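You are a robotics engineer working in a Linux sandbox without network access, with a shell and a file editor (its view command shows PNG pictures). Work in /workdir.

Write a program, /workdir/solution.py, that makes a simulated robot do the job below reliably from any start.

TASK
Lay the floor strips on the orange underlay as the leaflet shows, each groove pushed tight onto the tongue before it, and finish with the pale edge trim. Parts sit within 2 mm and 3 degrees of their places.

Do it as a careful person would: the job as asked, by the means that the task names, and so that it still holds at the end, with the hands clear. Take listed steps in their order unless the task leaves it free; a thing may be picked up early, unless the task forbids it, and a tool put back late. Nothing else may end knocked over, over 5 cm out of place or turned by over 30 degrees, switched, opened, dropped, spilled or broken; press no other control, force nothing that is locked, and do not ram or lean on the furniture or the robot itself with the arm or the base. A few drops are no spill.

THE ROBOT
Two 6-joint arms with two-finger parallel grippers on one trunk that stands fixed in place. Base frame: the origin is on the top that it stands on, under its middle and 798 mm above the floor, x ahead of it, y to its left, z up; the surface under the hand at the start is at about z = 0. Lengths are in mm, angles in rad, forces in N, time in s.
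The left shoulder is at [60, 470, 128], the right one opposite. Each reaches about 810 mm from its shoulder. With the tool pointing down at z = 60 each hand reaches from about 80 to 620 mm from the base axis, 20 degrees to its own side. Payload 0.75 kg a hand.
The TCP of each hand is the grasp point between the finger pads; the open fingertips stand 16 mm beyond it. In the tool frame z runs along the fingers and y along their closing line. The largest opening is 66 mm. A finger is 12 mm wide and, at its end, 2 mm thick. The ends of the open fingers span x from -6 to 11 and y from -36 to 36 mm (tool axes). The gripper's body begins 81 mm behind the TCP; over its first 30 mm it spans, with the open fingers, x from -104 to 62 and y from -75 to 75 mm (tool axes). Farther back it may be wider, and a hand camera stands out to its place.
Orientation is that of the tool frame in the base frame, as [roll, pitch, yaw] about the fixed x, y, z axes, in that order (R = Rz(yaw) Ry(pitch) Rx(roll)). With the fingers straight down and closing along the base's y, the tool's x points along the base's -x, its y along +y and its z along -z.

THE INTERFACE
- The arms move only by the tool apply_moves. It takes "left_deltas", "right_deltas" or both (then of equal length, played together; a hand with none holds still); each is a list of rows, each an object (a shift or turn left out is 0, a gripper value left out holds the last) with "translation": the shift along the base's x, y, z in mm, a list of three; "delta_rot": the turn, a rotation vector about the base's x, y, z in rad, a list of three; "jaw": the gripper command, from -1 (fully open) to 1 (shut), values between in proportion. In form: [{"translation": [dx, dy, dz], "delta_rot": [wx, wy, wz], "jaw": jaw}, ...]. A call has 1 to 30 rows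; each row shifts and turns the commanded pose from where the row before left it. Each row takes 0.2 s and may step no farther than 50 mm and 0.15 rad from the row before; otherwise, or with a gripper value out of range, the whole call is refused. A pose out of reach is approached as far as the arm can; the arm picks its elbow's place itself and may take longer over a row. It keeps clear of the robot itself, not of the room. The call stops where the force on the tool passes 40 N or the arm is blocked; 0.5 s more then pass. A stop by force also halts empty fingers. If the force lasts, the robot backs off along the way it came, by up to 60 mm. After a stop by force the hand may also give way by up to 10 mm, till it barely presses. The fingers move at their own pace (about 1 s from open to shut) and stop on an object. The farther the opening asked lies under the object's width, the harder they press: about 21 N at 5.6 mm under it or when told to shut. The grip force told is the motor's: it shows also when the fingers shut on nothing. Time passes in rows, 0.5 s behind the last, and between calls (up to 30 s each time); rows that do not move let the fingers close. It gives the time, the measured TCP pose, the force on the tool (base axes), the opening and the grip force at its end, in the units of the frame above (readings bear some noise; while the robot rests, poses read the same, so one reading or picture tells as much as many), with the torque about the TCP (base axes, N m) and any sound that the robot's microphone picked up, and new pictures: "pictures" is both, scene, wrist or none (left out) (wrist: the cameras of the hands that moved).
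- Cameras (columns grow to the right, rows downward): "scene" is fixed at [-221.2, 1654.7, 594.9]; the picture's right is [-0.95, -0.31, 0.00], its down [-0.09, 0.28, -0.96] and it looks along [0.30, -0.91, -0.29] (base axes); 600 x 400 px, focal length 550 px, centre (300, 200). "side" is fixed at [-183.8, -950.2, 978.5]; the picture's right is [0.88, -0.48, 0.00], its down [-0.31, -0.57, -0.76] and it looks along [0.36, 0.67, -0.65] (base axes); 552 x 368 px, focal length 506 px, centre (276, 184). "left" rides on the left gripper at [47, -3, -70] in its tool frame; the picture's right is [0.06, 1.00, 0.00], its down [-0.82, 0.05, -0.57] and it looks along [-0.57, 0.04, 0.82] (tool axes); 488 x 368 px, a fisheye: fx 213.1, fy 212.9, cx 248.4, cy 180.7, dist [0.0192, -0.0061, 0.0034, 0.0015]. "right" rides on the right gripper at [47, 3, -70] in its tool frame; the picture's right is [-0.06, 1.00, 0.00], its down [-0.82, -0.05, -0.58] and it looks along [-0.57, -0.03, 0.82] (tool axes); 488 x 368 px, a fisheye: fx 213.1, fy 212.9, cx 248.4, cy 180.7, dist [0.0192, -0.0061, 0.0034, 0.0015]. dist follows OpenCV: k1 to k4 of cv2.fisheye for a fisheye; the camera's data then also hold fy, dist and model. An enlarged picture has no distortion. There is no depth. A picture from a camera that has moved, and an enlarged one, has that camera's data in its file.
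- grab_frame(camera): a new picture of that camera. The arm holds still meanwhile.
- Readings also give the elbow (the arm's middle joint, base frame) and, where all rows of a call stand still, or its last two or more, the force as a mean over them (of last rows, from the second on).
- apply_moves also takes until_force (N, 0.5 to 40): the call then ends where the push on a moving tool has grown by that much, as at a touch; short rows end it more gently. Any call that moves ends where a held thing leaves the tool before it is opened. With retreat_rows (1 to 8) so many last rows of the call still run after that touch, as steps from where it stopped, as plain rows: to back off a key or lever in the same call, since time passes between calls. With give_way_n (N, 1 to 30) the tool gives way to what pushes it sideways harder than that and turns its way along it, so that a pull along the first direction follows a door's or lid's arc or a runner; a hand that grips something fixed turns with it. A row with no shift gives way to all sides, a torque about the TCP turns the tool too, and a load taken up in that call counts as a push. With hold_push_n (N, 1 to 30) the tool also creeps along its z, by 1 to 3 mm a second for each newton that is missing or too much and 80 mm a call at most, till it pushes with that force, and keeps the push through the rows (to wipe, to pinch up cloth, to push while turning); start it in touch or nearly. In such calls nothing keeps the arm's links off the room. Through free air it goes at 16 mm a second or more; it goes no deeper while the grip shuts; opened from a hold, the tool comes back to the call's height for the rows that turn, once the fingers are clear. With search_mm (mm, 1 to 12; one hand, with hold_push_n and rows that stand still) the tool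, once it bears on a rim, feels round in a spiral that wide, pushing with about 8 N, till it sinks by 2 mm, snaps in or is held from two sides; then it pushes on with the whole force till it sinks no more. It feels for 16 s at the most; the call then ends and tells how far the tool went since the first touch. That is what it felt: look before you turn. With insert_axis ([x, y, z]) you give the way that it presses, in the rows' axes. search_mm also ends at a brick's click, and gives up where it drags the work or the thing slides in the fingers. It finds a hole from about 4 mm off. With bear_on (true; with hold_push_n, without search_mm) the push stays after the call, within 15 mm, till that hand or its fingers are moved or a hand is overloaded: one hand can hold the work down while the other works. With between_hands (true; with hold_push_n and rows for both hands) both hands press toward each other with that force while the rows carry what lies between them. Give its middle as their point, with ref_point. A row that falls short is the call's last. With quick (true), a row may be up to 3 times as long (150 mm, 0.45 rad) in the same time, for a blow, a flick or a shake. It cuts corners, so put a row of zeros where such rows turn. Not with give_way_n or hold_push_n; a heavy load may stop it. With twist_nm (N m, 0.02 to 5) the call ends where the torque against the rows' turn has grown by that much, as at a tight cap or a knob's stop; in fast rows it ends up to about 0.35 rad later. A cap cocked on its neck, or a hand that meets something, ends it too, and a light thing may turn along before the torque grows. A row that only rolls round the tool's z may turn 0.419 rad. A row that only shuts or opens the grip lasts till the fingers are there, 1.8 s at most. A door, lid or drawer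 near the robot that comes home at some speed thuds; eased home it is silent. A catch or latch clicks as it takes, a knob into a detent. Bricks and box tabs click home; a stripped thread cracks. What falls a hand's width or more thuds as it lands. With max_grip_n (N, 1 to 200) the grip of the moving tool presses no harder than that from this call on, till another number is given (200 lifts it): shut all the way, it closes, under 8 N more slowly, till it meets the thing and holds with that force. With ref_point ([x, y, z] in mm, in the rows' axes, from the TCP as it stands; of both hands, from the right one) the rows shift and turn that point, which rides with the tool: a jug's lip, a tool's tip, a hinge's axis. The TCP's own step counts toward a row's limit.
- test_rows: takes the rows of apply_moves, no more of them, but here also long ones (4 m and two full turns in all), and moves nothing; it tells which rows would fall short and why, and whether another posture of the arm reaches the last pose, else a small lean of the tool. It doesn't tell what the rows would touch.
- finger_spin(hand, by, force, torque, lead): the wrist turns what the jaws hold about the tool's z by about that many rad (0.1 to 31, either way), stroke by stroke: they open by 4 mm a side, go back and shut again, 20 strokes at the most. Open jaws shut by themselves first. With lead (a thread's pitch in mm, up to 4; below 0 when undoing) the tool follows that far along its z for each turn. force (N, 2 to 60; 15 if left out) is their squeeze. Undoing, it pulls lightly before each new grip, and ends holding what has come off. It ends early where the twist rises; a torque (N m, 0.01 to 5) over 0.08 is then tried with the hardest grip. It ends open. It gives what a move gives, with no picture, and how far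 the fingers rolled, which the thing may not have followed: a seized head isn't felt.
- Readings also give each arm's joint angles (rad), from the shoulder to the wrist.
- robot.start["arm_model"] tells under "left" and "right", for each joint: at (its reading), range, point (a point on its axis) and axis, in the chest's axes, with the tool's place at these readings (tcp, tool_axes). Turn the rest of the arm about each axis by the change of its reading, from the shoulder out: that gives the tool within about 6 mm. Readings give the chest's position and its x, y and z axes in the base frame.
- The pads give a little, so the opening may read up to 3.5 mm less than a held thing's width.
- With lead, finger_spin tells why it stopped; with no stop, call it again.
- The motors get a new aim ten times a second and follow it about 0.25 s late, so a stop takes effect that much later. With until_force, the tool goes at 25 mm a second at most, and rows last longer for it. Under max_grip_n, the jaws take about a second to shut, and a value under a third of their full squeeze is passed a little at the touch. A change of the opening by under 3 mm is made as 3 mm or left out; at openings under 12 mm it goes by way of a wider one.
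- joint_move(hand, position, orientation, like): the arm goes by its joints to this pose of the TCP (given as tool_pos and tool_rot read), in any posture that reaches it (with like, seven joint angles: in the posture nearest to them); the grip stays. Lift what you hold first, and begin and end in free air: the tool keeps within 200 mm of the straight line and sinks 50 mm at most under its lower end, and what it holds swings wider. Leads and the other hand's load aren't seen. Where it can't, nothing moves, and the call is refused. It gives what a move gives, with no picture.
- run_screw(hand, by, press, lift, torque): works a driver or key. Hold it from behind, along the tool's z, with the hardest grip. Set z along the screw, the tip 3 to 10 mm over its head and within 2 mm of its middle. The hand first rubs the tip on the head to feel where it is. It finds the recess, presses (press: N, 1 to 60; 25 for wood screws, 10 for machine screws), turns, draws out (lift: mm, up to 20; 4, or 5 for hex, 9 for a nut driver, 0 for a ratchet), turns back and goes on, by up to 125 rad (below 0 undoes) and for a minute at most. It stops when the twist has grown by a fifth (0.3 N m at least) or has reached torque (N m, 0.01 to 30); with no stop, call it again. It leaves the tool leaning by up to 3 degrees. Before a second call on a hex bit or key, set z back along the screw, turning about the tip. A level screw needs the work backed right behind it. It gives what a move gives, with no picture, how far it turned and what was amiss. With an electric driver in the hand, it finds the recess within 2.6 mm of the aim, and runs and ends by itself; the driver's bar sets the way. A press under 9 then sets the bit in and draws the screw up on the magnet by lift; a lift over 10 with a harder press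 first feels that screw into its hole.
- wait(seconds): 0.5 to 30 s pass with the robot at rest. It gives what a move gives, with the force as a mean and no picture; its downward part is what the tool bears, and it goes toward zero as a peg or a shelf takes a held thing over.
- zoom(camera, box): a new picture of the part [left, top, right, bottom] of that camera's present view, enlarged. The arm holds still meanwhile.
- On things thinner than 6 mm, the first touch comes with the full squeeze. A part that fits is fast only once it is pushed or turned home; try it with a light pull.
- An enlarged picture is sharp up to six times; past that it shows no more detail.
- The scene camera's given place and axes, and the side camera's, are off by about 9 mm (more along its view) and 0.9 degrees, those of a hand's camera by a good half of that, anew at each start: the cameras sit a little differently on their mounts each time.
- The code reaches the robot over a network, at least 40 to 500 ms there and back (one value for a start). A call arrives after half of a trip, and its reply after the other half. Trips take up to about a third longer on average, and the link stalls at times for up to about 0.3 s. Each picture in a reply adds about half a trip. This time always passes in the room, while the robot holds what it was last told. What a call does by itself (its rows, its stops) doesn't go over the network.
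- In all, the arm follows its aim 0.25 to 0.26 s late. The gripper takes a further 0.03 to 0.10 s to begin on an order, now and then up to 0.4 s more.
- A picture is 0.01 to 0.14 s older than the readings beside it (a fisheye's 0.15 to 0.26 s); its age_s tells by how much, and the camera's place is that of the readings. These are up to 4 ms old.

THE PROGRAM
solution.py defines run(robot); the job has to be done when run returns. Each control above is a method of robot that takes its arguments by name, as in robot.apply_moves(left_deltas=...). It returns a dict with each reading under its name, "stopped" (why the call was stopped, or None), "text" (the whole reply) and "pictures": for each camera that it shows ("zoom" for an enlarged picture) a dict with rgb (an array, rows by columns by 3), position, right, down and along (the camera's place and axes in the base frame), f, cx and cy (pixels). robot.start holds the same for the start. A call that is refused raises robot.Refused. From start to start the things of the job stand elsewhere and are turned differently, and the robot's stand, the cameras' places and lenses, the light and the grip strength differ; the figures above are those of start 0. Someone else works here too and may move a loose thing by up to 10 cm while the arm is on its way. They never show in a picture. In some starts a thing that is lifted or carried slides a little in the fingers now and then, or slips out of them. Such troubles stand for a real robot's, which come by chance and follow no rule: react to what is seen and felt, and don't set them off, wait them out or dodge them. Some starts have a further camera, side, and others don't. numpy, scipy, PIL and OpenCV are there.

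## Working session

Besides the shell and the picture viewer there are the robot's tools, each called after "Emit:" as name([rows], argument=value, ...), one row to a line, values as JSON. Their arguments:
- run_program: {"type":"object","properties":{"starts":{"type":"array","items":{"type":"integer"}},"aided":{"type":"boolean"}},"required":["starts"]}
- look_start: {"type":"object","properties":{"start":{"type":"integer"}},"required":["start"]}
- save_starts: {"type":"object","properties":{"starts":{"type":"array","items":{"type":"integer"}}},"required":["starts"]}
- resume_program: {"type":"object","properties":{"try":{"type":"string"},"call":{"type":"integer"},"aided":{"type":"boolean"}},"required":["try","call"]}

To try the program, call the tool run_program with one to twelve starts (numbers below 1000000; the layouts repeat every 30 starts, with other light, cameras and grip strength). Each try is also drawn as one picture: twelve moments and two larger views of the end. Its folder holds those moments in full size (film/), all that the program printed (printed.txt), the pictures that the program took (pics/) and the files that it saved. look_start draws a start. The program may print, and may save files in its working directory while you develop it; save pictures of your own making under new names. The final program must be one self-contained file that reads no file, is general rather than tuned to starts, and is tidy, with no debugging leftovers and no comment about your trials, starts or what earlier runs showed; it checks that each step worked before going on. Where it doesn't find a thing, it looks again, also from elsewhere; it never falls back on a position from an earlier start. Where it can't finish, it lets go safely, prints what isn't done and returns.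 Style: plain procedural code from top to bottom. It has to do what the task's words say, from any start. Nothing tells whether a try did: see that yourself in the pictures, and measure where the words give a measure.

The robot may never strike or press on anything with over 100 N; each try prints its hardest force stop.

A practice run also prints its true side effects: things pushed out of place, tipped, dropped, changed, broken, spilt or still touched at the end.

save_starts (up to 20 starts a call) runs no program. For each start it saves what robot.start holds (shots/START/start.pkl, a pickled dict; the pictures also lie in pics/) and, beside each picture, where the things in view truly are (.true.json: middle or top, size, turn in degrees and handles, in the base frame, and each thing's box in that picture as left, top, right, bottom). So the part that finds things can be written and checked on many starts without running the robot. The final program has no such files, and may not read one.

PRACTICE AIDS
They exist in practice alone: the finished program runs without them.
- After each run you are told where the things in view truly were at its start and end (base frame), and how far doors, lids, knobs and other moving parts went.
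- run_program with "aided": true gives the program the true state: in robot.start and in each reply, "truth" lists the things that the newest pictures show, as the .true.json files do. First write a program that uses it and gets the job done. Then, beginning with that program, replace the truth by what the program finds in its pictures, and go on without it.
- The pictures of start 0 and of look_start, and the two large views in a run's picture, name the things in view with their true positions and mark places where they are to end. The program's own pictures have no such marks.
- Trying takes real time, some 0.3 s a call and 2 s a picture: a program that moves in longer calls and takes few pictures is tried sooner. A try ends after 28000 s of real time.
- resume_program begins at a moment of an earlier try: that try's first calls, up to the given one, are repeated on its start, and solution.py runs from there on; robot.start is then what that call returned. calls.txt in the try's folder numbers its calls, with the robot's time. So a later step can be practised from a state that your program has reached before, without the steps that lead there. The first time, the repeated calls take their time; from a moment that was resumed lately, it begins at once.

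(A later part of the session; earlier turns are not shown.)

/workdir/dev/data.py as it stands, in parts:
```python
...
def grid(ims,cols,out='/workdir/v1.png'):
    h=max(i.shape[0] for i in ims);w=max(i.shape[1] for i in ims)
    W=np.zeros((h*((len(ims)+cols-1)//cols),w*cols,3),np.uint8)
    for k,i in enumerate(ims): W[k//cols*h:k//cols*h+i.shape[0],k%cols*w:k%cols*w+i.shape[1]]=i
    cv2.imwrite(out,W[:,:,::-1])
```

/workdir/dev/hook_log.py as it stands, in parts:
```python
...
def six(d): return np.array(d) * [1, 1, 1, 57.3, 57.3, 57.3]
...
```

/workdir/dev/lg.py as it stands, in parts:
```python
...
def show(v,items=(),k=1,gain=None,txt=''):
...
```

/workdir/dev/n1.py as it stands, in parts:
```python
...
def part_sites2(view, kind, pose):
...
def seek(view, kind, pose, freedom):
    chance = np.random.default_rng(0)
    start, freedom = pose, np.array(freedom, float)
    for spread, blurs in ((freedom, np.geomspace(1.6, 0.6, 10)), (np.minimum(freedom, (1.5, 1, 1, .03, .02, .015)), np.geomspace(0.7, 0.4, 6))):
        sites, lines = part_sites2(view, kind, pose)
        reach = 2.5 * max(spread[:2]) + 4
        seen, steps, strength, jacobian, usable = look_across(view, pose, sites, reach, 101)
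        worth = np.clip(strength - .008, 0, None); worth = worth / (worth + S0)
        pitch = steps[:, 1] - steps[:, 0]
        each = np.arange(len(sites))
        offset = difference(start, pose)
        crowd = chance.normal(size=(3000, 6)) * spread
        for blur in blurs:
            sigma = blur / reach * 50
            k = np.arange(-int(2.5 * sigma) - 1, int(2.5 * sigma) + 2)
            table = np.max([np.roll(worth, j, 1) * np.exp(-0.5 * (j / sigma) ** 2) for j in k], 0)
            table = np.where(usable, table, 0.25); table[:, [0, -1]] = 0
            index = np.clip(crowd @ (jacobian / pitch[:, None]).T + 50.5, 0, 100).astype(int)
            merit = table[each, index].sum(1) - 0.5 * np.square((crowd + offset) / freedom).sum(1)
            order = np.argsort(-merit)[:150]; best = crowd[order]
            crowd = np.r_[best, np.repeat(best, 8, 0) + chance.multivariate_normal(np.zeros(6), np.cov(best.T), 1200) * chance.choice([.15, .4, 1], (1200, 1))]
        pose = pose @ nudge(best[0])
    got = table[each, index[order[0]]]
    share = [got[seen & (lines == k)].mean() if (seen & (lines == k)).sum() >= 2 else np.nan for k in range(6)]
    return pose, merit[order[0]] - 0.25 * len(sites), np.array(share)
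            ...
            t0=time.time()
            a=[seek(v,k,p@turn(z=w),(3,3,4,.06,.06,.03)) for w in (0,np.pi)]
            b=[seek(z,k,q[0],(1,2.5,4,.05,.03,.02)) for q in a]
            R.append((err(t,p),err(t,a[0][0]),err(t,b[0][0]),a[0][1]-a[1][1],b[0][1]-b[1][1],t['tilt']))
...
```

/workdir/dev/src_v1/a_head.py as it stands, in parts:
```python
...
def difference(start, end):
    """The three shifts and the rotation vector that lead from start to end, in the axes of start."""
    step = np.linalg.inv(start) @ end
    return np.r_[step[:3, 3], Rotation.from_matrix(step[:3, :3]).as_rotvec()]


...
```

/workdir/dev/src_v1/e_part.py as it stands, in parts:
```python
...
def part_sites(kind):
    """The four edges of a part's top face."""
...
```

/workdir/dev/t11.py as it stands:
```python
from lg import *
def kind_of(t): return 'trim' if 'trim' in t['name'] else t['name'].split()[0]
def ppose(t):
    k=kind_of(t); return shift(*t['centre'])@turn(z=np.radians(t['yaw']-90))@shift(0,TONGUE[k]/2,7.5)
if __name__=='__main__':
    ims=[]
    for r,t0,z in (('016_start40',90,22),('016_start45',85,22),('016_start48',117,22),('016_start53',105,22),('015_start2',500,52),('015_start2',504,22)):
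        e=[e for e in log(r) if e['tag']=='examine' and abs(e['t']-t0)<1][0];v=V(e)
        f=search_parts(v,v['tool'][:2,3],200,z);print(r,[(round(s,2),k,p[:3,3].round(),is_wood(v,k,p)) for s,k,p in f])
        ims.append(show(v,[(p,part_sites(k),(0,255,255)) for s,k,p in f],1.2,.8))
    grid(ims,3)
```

View /workdir/v1.png

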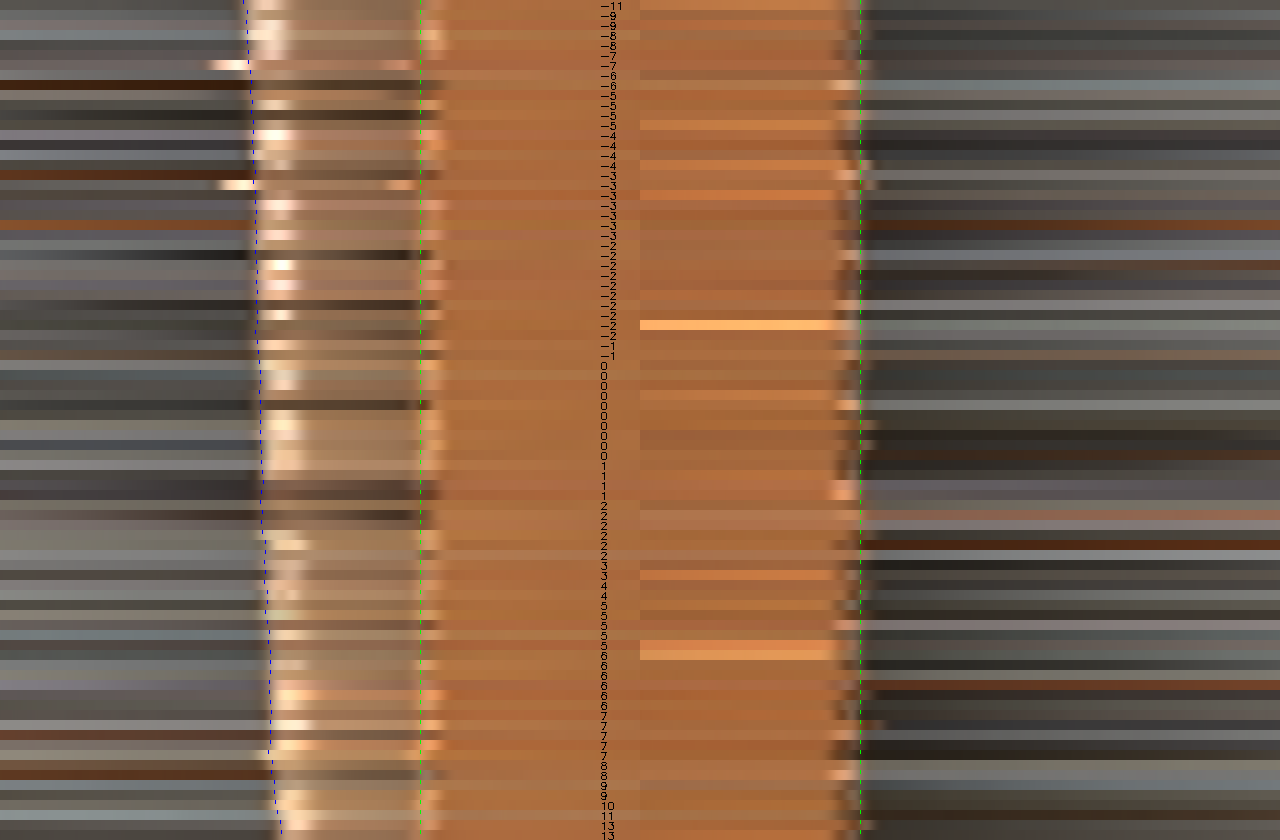

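```bash
cd /workdir/dev && sed -i 's/crowd = chance.normal(size=(3000, 6)) \* spread/crowd = chance.standard_t(4, (3000, 6)) * spread/; s/- 0.5 \* np.square((crowd + offset) \/ freedom).sum(1)/- 1.5 * np.log1p(np.square((crowd + offset) \/ freedom) \/ 2).sum(1)/' n1.py && sed -i 's/(3,3,4,.06,.06,.03)/(3,3,4,.025,.04,.03)/; s/(1,2.5,4,.05,.03,.02)/(1,2.5,3,.02,.02,.02)/; s/p=e\[.pose.\]@turn(z=np.pi\*(e\[.side.\]<0))$/p=e["pose"]@turn(z=np.pi*(e["side"]<0));p=level(p,p[2,3])/' n1.py && python3 n1.py | awk '$0 ~ /[sl] +([5-9]|1[0-9]) \[/ || NR>100' | cut -c1-175; cat > n3.py <<'E'
from n1 import *
ims=[]
for r in ('015_start4','015_start2'):
    for e in log(r):
        if e['tag'] in('pick','hover','lies_in_row') and 'guess' in e:
            v=V(e);k=e['kind']
            fr={'pick':(2.5,2.5,2.5,.02,.02,.03),'hover':(3,1,2.5,.015,.04,.015),'lies_in_row':(3,3,2,.015,.02,.04)}[e['tag']]
            p,m,s=seek(v,k,e['guess'],fr)
            print(r[-1],'t%3d'%e['t'],e['tag'][:5],k[0],six(difference(e['guess'],e['pose'])).round(1),six(difference(e['guess'],p)).round(1),s)
            if e['tag']=='hover': ims.append(show(v,[(e['guess'],part_sites(k),(255,0,0)),(p,part_sites2(v,k,p)[0],(0,255,255))],1,.7,txt='t%.0f'%e['t']))
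grid(ims[:16],4)
E
python3 n3.py | sort -s -k3,3
```

```text
31 t 61 s  8 [-5.4  3.3  1.7  0.   0.   0.1] [-5.4  3.3  2.5  0.2 -5.8  0.1] [-5.6  3.4  2.5  0.8 -6.1  0.3]   4.7   8.4 [0.89 0.91 0.93] [0.88 0.79 0.06] 0.06
35 t 56 s 11 [-2.4  5.6  1.2  0.   0.  -0.5] [ -1.9   5.6   3.9 -11.6   1.9  -0.1] [ -2.1   5.    3.6 -12.2   1.8  -0.1]  -0.4  12.4 [0.9  0.87 0.92] [0.88 0.86 0.08] 0.06
35 t100 l  7 [ 0.7 -4.   0.8  0.   0.   0.7] [ 0.5 -3.9  0.4  1.3 -3.8  0.5] [ 0.4 -3.8 -0.5  1.7 -4.2  0.6]   3.8   7.2 [0.85 0.86 0.92] [0.86 0.93 0.21] 0.08
37 t 59 s  8 [-3.7 -4.9  0.2  0.   0.   0.3] [-3.8 -4.3  0.5 -0.2  4.8  0.4] [-3.9 -5.  -0.3  5.1  5.1  0.8]   6.8   9.0 [0.87 0.82 0.95] [0.59 0.89 0.43] 0.06
38 t 69 s 13 [-0.5 -8.3  0.7  0.   0.   1.2] [-1.  -5.7 -2.5  2.3  1.4  0.7] [-1.1 -6.6 -1.8 10.1  1.3  0.4]  -3.1   5.9 [0.9  0.83 0.93] [0.95 0.88 0.22] 0.07
39 t 69 s 10 [-2.6  0.6 -1.   0.   0.   0.7] [-3.3 -0.3  3.3 -0.8 -1.4  0.8] [-2.8 -0.3  2.4 -1.2 -1.5  0.5]   4.0   6.2 [0.94 0.52 0.92] [0.94 0.91 0.01] 0.06
39 t117 l 10 [ 0.3  0.8 -0.6  0.   0.   1.2] [ 0.9  1.5 -3.6 -1.2 -2.8  1. ] [ 1.   0.9 -2.4 -0.7 -3.1  1.1]   2.5   9.4 [0.93 0.88 0.9 ] [0.9  0.94 0.11] 0.08
40 t 79 s 10 [ 1.8  0.4 -2.8  0.   0.  -0. ] [ 4.9  0.4 -0.3 -3.9 -2.7 -0.4] [ 2.8  0.3 -3.2 -4.7 -3.8 -0.3]   1.4  10.0 [0.73 0.92 0.79] [0.94 0.54 0.03] 0.06
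40 t 90 s  7 [-0. -0.  0.  0.  0. -0.] [-1.1 -0.4  2.   0.1  4.   0.2] [-1.5 -1.   0.4  1.6  5.4 -0.2]   1.1   4.3 [0.9  0.82 0.9 ] [0.82 0.91 0.51] 0.06
42 t 79 s 10 [ 3.2  7.5 -1.5  0.   0.  -0.2] [ 4.3  7.   3.6 -0.6  3.1 -0.5] [ 3.6  6.4  1.6 -1.1  4.  -0.4]   2.0   5.3 [0.9  0.34 0.84] [0.62 0.9  0.11] 0.06
42 t129 l  7 [ 9.8 -3.3  4.8  0.   0.   0.5] [ 9.6 -3.1  4.5  0.9 -3.5  0.3] [10.  -3.   3.3  1.5 -3.6  0.9]   4.8   9.0 [0.92 0.85 0.93] [0.88 0.94 0.16] 0.08
45 t 68 s  8 [ 0.7  1.7  2.7  0.   0.  -0.5] [ 0.3  1.3  5.1 -0.2 -6.  -0.2] [ 0.7  1.5  4.  -1.  -6.6 -0.5]   3.8   6.9 [0.91 0.78 0.92] [0.69 0.91 0.04] 0.06
45 t135 l  6 [-1.  -4.6  2.2  0.   0.  -0.9] [-1.8 -4.7  1.5  0.4  2.3 -0.3] [-1.7 -4.6  1.   0.9  3.  -0.4]   7.3   9.8 [0.86 0.9  0.95] [0.85 0.89 0.25] 0.09
48 t117 l  8 [ 0. -0.  0.  0.  0.  0.] [1.6 3.2 0.4 1.2 1.9 1.2] [ 1.5  3.3 -0.3  1.7  1.9  1.2]   8.7   8.2 [0.87 0.84 0.93] [0.85 0.93 0.17] 0.08
53 t 61 s 12 [ -4.5 -13.6   4.    0.    0.    0.7] [ -4.1 -13.    4.5  -0.6  10.9   0.7] [ -4.7 -13.3   3.9   0.2  11.    0.5]   3.4   4.0 [0.85 0.83 0.93] [0.76 0.88 0.51] 0.
53 t 72 s  8 [ -7.6 -12.1   7.6   0.    0.   -0.2] [ -8.  -10.1   5.6   0.3   3.4   0.8] [ -8.3 -10.5   4.5   0.9   3.4   0.9]  -0.6   1.9 [0.49 0.87 0.94] [0.68 0.84 0.63] 0.
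[-1.43 -1.25  0.79  0.    0.    0.31] [4.44 3.96 1.83 0.   0.   0.62] [12.84 13.28  6.12  0.    0.    1.82]
[-1.31 -1.    1.05  0.3  -0.05  0.33] [4.77 4.   2.32 1.91 0.92 0.58] [12.91 13.04  5.88  6.14  2.48  1.47]
[-1.35 -1.12  0.55  0.29 -0.09  0.39] [4.68 4.02 1.62 1.85 0.79 0.53] [12.83 12.97  4.89  5.7   2.06  1.46]
4 t 65 pick l [-1.2 -0.2  0.7  0.   0.5  0.1] [-0.5 -0.8 -0.8 -0.6  0.9  0.2] [0.93 0.75 0.88 0.87  nan 0.81]
4 t 75 hover l [ 0.7 -0.4  0.3 -0.   0.3  0.1] [ 0.5 -0.4  0.3  0.6  0.5  0.1] [ nan 0.4  0.89 0.81  nan 0.82]
2 t 77 pick l [ 2.2 -0.5 -1.4  0.6 -0.1 -0. ] [ 1.5 -0.6 -1.5  0.  -1.4  0.3] [0.84 0.92 0.77 0.83  nan 0.85]
4 t 85 lies_ l [ 0.9 -0.9  3.4 -0.1  0.8 -0.2] [ 0.5 -0.9  3.7 -0.1  0.1 -0.2] [0.93 0.79 0.84 0.86  nan 0.78]
2 t 87 hover l [-4.6 -0.8  2.  -0.1 -2.  -0.6] [ 1.2 -0.2 -0.3  0.5  0.8  0.1] [0.85 0.86 0.86 0.83  nan 0.76]
4 t142 hover l [ 1.5 -0.4 -0.1 -0.2  0.8 -0.2] [ 0.4 -0.5 -0.1  0.8  0.7 -0.2] [ nan 0.5  0.9  0.8   nan 0.82]
4 t162 hover l [ 3.6 -2.1  1.6  0.   2.1  0.8] [ 0.7 -1.6 -0.7  0.3 -0.3  0.1] [0.67  nan 0.89 0.86  nan 0.56]
4 t208 hover s [-1.6 -0.8  1.5 -0.3 -1.9  0.3] [ 1.  -1.1 -0.3  0.1 -1.3  0.2] [0.89 0.91 0.85 0.65 0.91 0.94]
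4 t304 hover l [-2.3 -0.6  2.6 -0.4  0.3  0.1] [ 1.1  0.2 -0.8  3.5  0.1  0.2] [0.88  nan 0.93 0.82  nan 0.75]
4 t336 hover l [-0.9  0.2  0.3  0.9  1.8 -0.3] [ 4.5  1.5 -3.7  0.3  1.4 -0.3] [0.76  nan 0.85 0.84  nan 0.61]
4 t353 hover l [ 1.3 -0.4  1.3  0.4  1.6  1.2] [ 0.5  0.1 -0.5  0.5  0.   0.3] [0.89  nan 0.86 0.76  nan 0.75]
4 t394 hover s [ 0.4 -0.8  0.1 -0.2 -0.6 -0.1] [ 3.  -1.6 -1.6  0.1 -2.   0.4] [0.65 0.92 0.74 0.88 0.92 0.6 ]
4 t474 hover l [ 2.9 -0.2  1.8 -0.2  1.7  0.7] [ 0.7  0.4 -0.5  0.4 -0.6  0.2] [0.86  nan 0.91 0.8   nan 0.87]
4 t498 hover l [-4.7 -0.4  1.5 -0.2  2.1 -0.5] [ 0.   0.7 -2.3  0.3  1.2 -0.4] [0.76  nan 0.8  0.76  nan 0.79]
4 t514 hover l [-0.9 -0.8  3.8 -0.  -0.3  0.1] [ 1.3  0.3 -0.2  2.  -0.3  0.2] [0.86  nan 0.92 0.78  nan 0.85]
4 t543 hover l [-2.5  0.3  0.7  0.1  2.1  0.1] [ 3.1  1.5 -3.4  0.4  1.5 -0. ] [0.77  nan 0.83 0.78  nan 0.73]
4 t560 hover l [ 0.3 -0.7  4.5 -0.3 -0.2  0.3] [-0.   0.8  0.5  0.7 -0.2  0.4] [0.79  nan 0.95 0.81  nan 0.88]
4 t589 hover l [-3.1  0.3  0.1 -0.1  2.  -0.2] [ 2.   1.5 -4.1  0.5  1.2 -0.3] [0.8   nan 0.83 0.78  nan 0.72]
4 t605 hover l [ 5.8 -0.   2.5 -0.1  2.3  0.8] [ 1.7  0.5  0.9  0.9 -0.1  0.1] [0.8   nan 0.96 0.73  nan 0.87]
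4 t675 hover l [ 2.6 -0.1  2.1 -0.2  2.1  0.7] [-0.2  0.4  0.3  1.  -0.1  0. ] [0.84  nan 0.96 0.84  nan 0.87]
4 t701 hover l [-4.7 -0.2  0.4  0.5  2.1 -0.5] [ 0.6  1.  -3.4  0.4  1.4 -0.5] [0.83  nan 0.82 0.71  nan 0.69]
4 t717 hover l [ 0.1 -0.9  3.2 -0.1  1.2 -0.1] [ 0.8  0.8  0.4  1.2 -0.   0.4] [0.87  nan 0.96 0.75  nan 0.88]
4 t742 hover l [-4.2 -1.3  3.3 -0.3  0.2  0.3] [-0.3  0.4  0.4  1.1 -0.3  0.4] [0.87  nan 0.89 0.73  nan 0.91]
4 t775 hover l [ 0.9  0.7  0.9  0.1  2.3 -0. ] [ 6.   1.9 -3.   0.3  1.6 -0.1] [0.81  nan 0.84 0.79  nan 0.72]
2 t124 hover l [-0.1 -0.1  0.  -0.5 -2.  -0.1] [ 6.   0.5 -2.4  0.5  1.6  0.6] [0.72 0.65 0.88 0.82  nan 0.87]
2 t150 hover l [ 0.4  0.1 -0.4 -0.2 -0.2  0.3] [3.6 0.2 0.3 0.2 0.6 0.4] [0.67 0.95 0.67 0.79  nan 0.78]
2 t205 hover l [ 2.  -0.4  1.7 -0.   2.2  0.7] [-1.3  0.2  0.3  0.2 -0.9  0.1] [0.83  nan 0.82 0.8   nan 0.89]
2 t238 hover l [ 0.  -0.2 -0.5  0.5  2.6  0.8] [-1.3  0.4 -2.3  1.2  0.3  0.1] [0.82  nan 0.93 0.83  nan 0.83]
2 t257 hover l [ 2.8 -0.2  2.1  0.2  2.1  0.6] [-0.   0.2  0.9  0.9 -0.6 -0.1] [0.8   nan 0.86 0.86  nan 0.87]
2 t287 hover l [-1.  -0.3 -0.6  0.9  2.1  0.6] [-2.3  0.3 -2.3  1.2 -0.1 -0.1] [0.83  nan 0.94 0.78  nan 0.82]
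2 t307 hover l [ 1.5 -0.4  1.8  0.3  1.5  0.7] [ 1.6  0.2  0.2 -0.1 -0.1 -0. ] [0.87  nan 0.79 0.85  nan 0.82]
2 t341 hover l [ 0.5 -0.2 -0.3 -0.2 -0.6 -0.5] [ 0.2  0.7 -3.9  1.4  0.1 -0.4] [0.66 0.82 0.92 0.7   nan 0.7 ]
2 t388 hover l [ 0.6  0.1  0.4  0.2  0.6 -0. ] [-0.3  0.1  0.7  0.3  0.3 -0.1] [0.77  nan 0.83 0.83  nan 0.83]
2 t435 hover s [1.2 0.4 0.  0.3 0.5 0.1] [ 0.6  0.1 -0.5  0.1 -0.2  0.1] [0.82 0.91 0.65 0.78 0.94 0.59]
2 t530 hover l [ 0.6 -0.5 -0.8  0.7 -0.9  0.3] [-0.3  0.2 -2.1  1.7 -3.1 -0.7] [0.89  nan 0.92 0.82  nan 0.83]
2 t548 hover l [-4.3 -0.7  0.1 -0.  -7.7  0.6] [ -1.3  -0.1  -1.7   0.7 -12.1  -0.4] [0.6  0.44 0.9  0.78  nan 0.62]
2 t578 hover l [ 0.5  0.2  0.1 -0.2 -0.3  0.3] [ 0.3  0.1  0.7  0.6 -0.6  0.1] [0.82  nan 0.91 0.84  nan 0.84]
2 t595 hover l [-0.8 -0.7 -0.2 -0.   1.   0.2] [-0.3 -0.2  0.1 -0.2 -2.   0.4] [0.2   nan 0.56 0.3   nan 0.23]
2 t653 hover l [-4.8 -0.4  0.1 -0.1 -1.   0.1] [-3.6 -0.5 -0.1  0.2 -0.3  0. ] [ nan 0.77 0.74 0.79  nan 0.84]
2 t671 hover l [-2.8 -0.2 -0.6 -0.1 -3.4 -0.2] [ -2.4  -0.4   1.4   0.5 -10.8  -1. ] [ nan 0.38 0.45 0.81  nan 0.84]
2 t690 hover l [-2.   0.4 -1.1  0.2  0.6 -0.2] [-3.4  0.4 -1.3  0.3  0.8 -0.2] [ nan 0.84 0.86 0.77  nan 0.8 ]
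2 t707 hover l [-7.5  0.1  0.9 -0.4 -4.3 -1.1] [-0.8 -0.3 -0.5  0.6 -7.4 -0.2] [ nan 0.58 0.5  0.68  nan 0.57]
2 t740 hover l [-3.2 -0.3 -0.2  0.1 -0.3  0.3] [-0.5 -0.3 -0.1 -0.  -0.2  0.4] [ nan 0.83 0.75 0.82  nan 0.82]
2 t757 hover l [-2.6  0.3 -0.7 -0.2 -3.3 -0.4] [ -3.4  -0.4   3.8  -0.3 -12.9  -1.5] [ nan 0.46 0.7  0.8   nan 0.88]
2 t777 hover l [-0.3 -0.2 -0.4  0.5  0.2 -0.4] [ 0.4 -0.1  0.1 -0.   0.1 -0.3] [ nan 0.71 0.66 0.8   nan 0.86]
2 t794 hover l [-1.2 -0.8 -0.3  0.  -2.3  0.1] [ 2.2 -1.5  1.6 -0.1 -4.1 -0.6] [ nan 0.67 0.36 0.38  nan 0.7 ]
2 t813 hover l [-2.8 -0.5 -0.8  0.2  0.1 -0.1] [-0.6 -0.5 -0.8 -0.   0.2 -0.2] [ nan 0.87 0.72 0.83  nan 0.8 ]
2 t831 hover l [-4.4 -2.   0.3 -0.3 -1.8 -0.7] [  0.7   0.    2.8   0.5 -13.3   0.3] [ nan 0.67 0.93 0.84  nan 0.86]
2 t850 hover l [-1.8 -0.3 -0.3  0.1  0.3 -0.1] [ 0.8 -0.4 -0.  -0.   0.3 -0.1] [ nan 0.83 0.72 0.79  nan 0.86]
2 t868 hover l [-1.9  0.6  0.3  0.2 -1.1 -0.9] [ 1.3 -1.1  0.4  0.2 -5.5 -2.3] [ nan 0.43 0.29 0.83  nan 0.7 ]
2 t887 hover l [ 2.  -0.1 -0.3 -0.   0.7 -0.2] [-0.4  0.1 -0.6 -0.4  0.1 -0.5] [ nan 0.86 0.74 0.8   nan 0.81]
2 t905 hover l [-4.7  1.3  0.   0.1 -1.   0.4] [ 1.3  0.5  2.4  1.8 -7.6 -1.8] [ nan 0.62 0.55 0.65  nan 0.76]
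2 t925 hover l [-0.7 -0.1  0.  -0.2  0.1 -0.2] [-0.6 -0.1  0.6 -0.3 -0.5 -0.1] [ nan 0.68 0.75 0.84  nan 0.8 ]
4 t173 lies_ l [0.3 3.2 0.6 0.3 0.6 0.3] [-0.4  3.   2.9  0.   0.1  0.3] [0.61 0.9  0.92 0.86  nan 0.89]
4 t237 lies_ s [-0.6  0.1  2.6  0.8  1.2 -0. ] [-2.   0.1  4.   0.5  0.2 -0.1] [0.7  0.93 0.95 0.9   nan 0.68]
4 t363 lies_ l [-0.1  0.2  1.4 -0.2  0.4 -0.8] [ 0.4  0.3  2.5 -0.2  0.6 -1. ] [0.67 0.77 0.9  0.9   nan 0.85]
4 t404 lies_ s [1.  3.5 0.6 0.7 1.1 0.2] [-0.9  3.4  2.1 -0.2  1.4  0. ] [0.78 0.84 0.79 0.89 0.04 0.86]
2 t162 lies_ l [ 0.  -2.2  0.2  0.2  0.1  0.2] [ 0.9 -2.2  0.3 -0.1  0.6  0. ] [0.88 0.92 0.84 0.82  nan 0.84]
2 t400 lies_ l [-0.3  0.8  0.4  0.1 -0.7  0.3] [-0.7  4.7  2.1  0.6 -0.   0.2] [0.75 0.9  0.89 0.78  nan 0.83]
2 t446 lies_ s [ 0.4 -2.3 -0.4 -0.5 -0.6 -0.1] [ 1.2 -2.6  0.9  0.1  0.6  0.1] [0.86 0.91 0.88 0.84 0.89 0.89]
4 t112 pick l [-0.5  0.7  0.8 -1.2  1.1  0.3] [-3.9  1.7 -1.9 -0.2 -0.4  0.3] [0.79 0.8  0.77 0.75 0.89 0.63]
4 t121 pick l [ 1.8 -0.1 -1.7 -0.3 -1.8  0.7] [-1.5  2.1 -9.8  2.3 -6.9 -0.9] [0.47 0.6  0.87 0.74 0.82 0.72]
4 t131 pick l [ 0.4 -0.1 -0.5  0.6  0.5  0.1] [ 0.6  0.1 -0.2  0.3  0.4  0.1] [0.92 0.84 0.87 0.83  nan 0.83]
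4 t155 pick l [-0.3  1.   1.6  0.   0.4 -0.1] [-2.7  0.9  2.8 -0.3  0.2 -0. ] [0.87  nan 0.9  0.84  nan 0.84]
4 t199 pick s [-0.2 -1.2 -0.7 -0.6  0.6  0. ] [-0.2 -1.1 -0.6 -0.9  0.3 -0. ] [0.87 0.88 0.88 0.78 0.83 0.8 ]
4 t261 pick l [-0.9 -0.   2.9  0.1  2.9  0.8] [-0.5  1.  -0.3 -0.8  0.3 -0.1] [0.82  nan 0.85 0.72  nan 0.75]
4 t273 pick l [-2.9 -0.7  0.3  0.3 -1.4  0.4] [-1.   1.3 -8.7  2.2 -7.  -0.6] [0.84 0.9  0.9  0.84  nan 0.85]
4 t293 pick l [-0.2  0.1 -0.2 -0.3  1.   0.2] [-1.6  0.2  0.7 -0.2  0.9  0.2] [0.9   nan 0.9  0.87  nan 0.94]
4 t346 pick l [ 2.4  1.1  1.9  0.2  0.3 -0.6] [ 2.3  1.3  2.6  0.6  0.3 -0.2] [0.85 0.92 0.75 0.75  nan 0.75]
4 t386 pick s [-1.9 -1.3 -0.8 -1.3 -1.3 -0.4] [-1.  -1.3 -0.8 -2.1 -0.2 -0.4] [0.85 0.7  0.84 0.91 0.89 0.8 ]
4 t429 pick l [-5.6 -0.7  6.  -0.3  0.9  0.2] [ 0.8  0.9 -0.9 -1.1  0.5 -0.1] [0.78  nan 0.89 0.73  nan 0.76]
4 t442 pick l [-3.3 -1.   0.2 -0.6 -1.7  0.5] [-1.2  1.  -8.6  1.3 -7.1 -0.4] [0.86 0.89 0.9  0.85  nan 0.86]
4 t453 pick l [ 3.1 -1.2 -1.3 -0.5 -0.4  1. ] [ 0.3  0.3 -8.1  1.3 -7.  -0.3] [0.87 0.86 0.88 0.88  nan 0.92]
4 t465 pick l [ 0.  -0.4  0.3  0.5  0.   0.3] [ 0.8 -0.3 -0.   0.6  0.5  0.3] [0.82  nan 0.87 0.71  nan 0.71]
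4 t506 pick l [-1.8  0.5  2.  -0.4  0.2 -0.5] [-2.3  0.8  3.2  0.  -0.4 -0.3] [0.88  nan 0.69 0.77  nan 0.9 ]
4 t552 pick l [ 0.7  1.   1.4  0.3  0.  -0.1] [0.7 1.1 1.8 0.5 0.  0.1] [0.84 0.89 0.77 0.8   nan 0.87]
4 t597 pick l [ 0.3  0.9  1.3  0.6  0.1 -0.2] [ 0.4  1.2  2.4  0.8  0.1 -0.1] [0.89 0.93 0.71 0.8   nan 0.91]
4 t635 pick l [ 1.4  0.3 -2.3  0.5 -1.   0.1] [ 1.1  0.4 -1.8  0.7 -1.9 -0. ] [0.88 0.89 0.79 0.51  nan 0.61]
4 t646 pick l [ 2.6  1.  -1.4  0.4 -0.8  0. ] [ 0.3  3.4 -5.8  0.1 -7.   1.1] [0.8  0.87 0.86 0.77  nan 0.78]
4 t656 pick l [-5.8 -1.3 -2.3 -0.8  1.2  1.1] [-1.7 -2.9  3.3 -0.4 -0.1  0.7] [ nan 0.9  0.85 0.17  nan 0.46]
4 t667 pick l [ 0.5  1.  -0.6  0.3 -0.2  0.1] [ 0.6  1.2 -0.   0.3 -0.   0.1] [0.86 0.91 0.82 0.79  nan 0.81]
4 t709 pick l [-1.8  0.1  1.2  0.2  0.2 -0.9] [-0.8  0.3  1.5 -0.2  0.2 -0.8] [0.86  nan 0.89 0.8   nan 0.91]
4 t736 pick l [-0.6 -0.2 -0.9  0.1 -0.3  0.1] [-0.4 -0.1  0.  -0.7 -0.3  0.1] [0.72 0.94 0.91 0.84  nan 0.85]
4 t783 pick l [-3.  -0.6  8.3  0.2  0.7  0. ] [ 4.2  1.2  1.9  0.1 -0.1 -0.1] [0.85 0.89 0.86 0.77  nan 0.92]
4 t791 pick l [-3.6 -1.1  6.2 -0.2  1.   0.3] [-1.3  0.3  0.6 -0.3 -0.9 -0. ] [0.88  nan 0.92 0.78  nan 0.93]
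2 t140 pick l [ 2.1  0.4  1.6  0.2 -0.9  0.8] [ 5.7  0.  -0.6 -0.6  0.   0.8] [0.68 0.91 0.85 0.84  nan 0.68]
2 t191 pick l [ 0.2  0.  -0.4  0.  -0.6  0. ] [ 0.5  0.2  0.5  0.  -0.5 -0.1] [0.9  0.91 0.92 0.87  nan 0.92]
2 t248 pick l [-0.6  0.8  1.5 -0.3  0.2 -0.2] [-0.8  0.1  0.3  0.3  0.4 -0.1] [0.7  0.85 0.85 0.85  nan 0.76]
2 t298 pick l [-3.   0.7  1.6  0.2  0.  -0.1] [-0.5  0.1 -0.  -0.2  0.3 -0.2] [0.78  nan 0.87 0.86  nan 0.86]
2 t351 pick l [ 1.8  0.6  1.8 -0.2  0.5 -0.9] [ 1.3 -0.1  0.4  0.4  0.2 -0.9] [0.75 0.87 0.88 0.85  nan 0.84]
2 t380 pick l [-0.   0.2 -0.3 -0.   0.3  0.1] [ 0.7  0.4  0.8 -0.5  0.7 -0.1] [0.69 0.87 0.84 0.92  nan 0.9 ]
2 t426 pick s [-0.2 -0.3  0.4 -0.1  0.2 -0. ] [ 0.1 -0.9 -0.4 -0.1  0.1  0.2] [0.87 0.89 0.92 0.85 0.93 0.89]
2 t474 pick l [ 0.8 -1.8  0.4 -0.2 -0.1 -2.2] [-0.1  1.2  1.1 -0.  -0.1  1.1] [0.3   nan 0.65 0.05  nan 0.06]
2 t482 pick l [ 0.5 -0.1 -0.3  0.4 -0.   0.1] [-1.1  0.1  0.6  0.3 -0.   0. ] [0.87  nan 0.92 0.86  nan 0.93]
2 t514 pick l [ 1.7 -0.5  2.1  0.5  2.9  0.8] [ 0.1  0.4 -0.5  0.3 -0.3 -0.1] [0.88 0.87 0.87 0.79  nan 0.9 ]
2 t569 pick l [-1.4  0.   0.6  0.1 -0.2  0. ] [-1.2  0.1  1.  -0.9 -0.3  0.1] [0.88 0.92 0.91 0.87  nan 0.83]
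2 t610 pick l [-0.4 -0.6  1.4 -0.1 -0.  -0.9] [-0.3 -0.6  1.8 -0.7 -0.1 -0.9] [0.67 0.76 0.91 0.92  nan 0.84]
2 t644 pick l [-1.  -1.3 -0.6  0.6  0.  -0.1] [-1.  -1.3 -0.1  0.1  0.  -0.1] [0.93 0.69 0.92 0.88  nan 0.83]
2 t682 pick l [ 5.3  0.7  1.2 -0.1 -0.  -1.7] [ 2.1  0.4 -0.5 -1.1 -0.2 -1.7] [ nan 0.78 0.88 0.9   nan 0.75]
2 t731 pick l [-1.2 -0.1  0.3 -1.5 -1.  -0.1] [-1.5 -0.3  1.1 -0.9 -0.9 -0.1] [0.89 0.61 0.92 0.89  nan 0.87]
2 t767 pick l [ 4.7  0.6  1.4 -0.  -0.3 -0.3] [ 2.5  0.3 -0.3 -0.9 -0.6 -0.1] [ nan 0.77 0.9  0.9   nan 0.8 ]
2 t805 pick l [ 1.7 -0.5  1.5  0.7  0.3 -0.8] [ 1.1 -0.4  2.3 -1.2  0.1 -0.9] [ nan 0.71 0.92 0.89  nan 0.89]
2 t842 pick l [ 3.3  0.   1.3  0.1 -0.   0.1] [ 0.7 -0.5 -0.3 -0.6 -0.6  0.1] [0.02 0.69 0.89 0.88  nan 0.8 ]
2 t878 pick l [ 3.7 -0.2  1.4  0.3  0.1 -0.3] [ 1.6 -0.6  0.2 -1.3 -0.3 -0.4] [ nan 0.76 0.88 0.89  nan 0.88]
2 t916 pick l [-2.3  0.   1.3 -0.1  0.   0.9] [-2.5 -0.1  2.  -0.6 -0.5  0.8] [0.86 0.8  0.93 0.85  nan 0.82]
```

```bash
cd /workdir/dev && cat > n4.py <<'E'
from n1 import *
ims=[]
for r,ts in (('015_start4',(336,775,75)),('015_start2',(124,341,548,595,671,794))):
    for e in log(r):
        if e['tag']=='hover' and int(e['t']) in ts:
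            v=V(e);k=e['kind']
            p,m,s=seek(v,k,e['guess'],(3,1,2.5,.015,.04,.015))
            ims.append(show(v,[(e['guess'],part_sites(k),(255,0,0)),(p,part_sites2(v,k,p)[0],(0,255,255))],1.3,.7,txt='t%.0f %s'%(e['t'],six(difference(e['guess'],p)).round(0))))
grid(ims,3)
E
python3 n4.py
```

```text
(no output)
```

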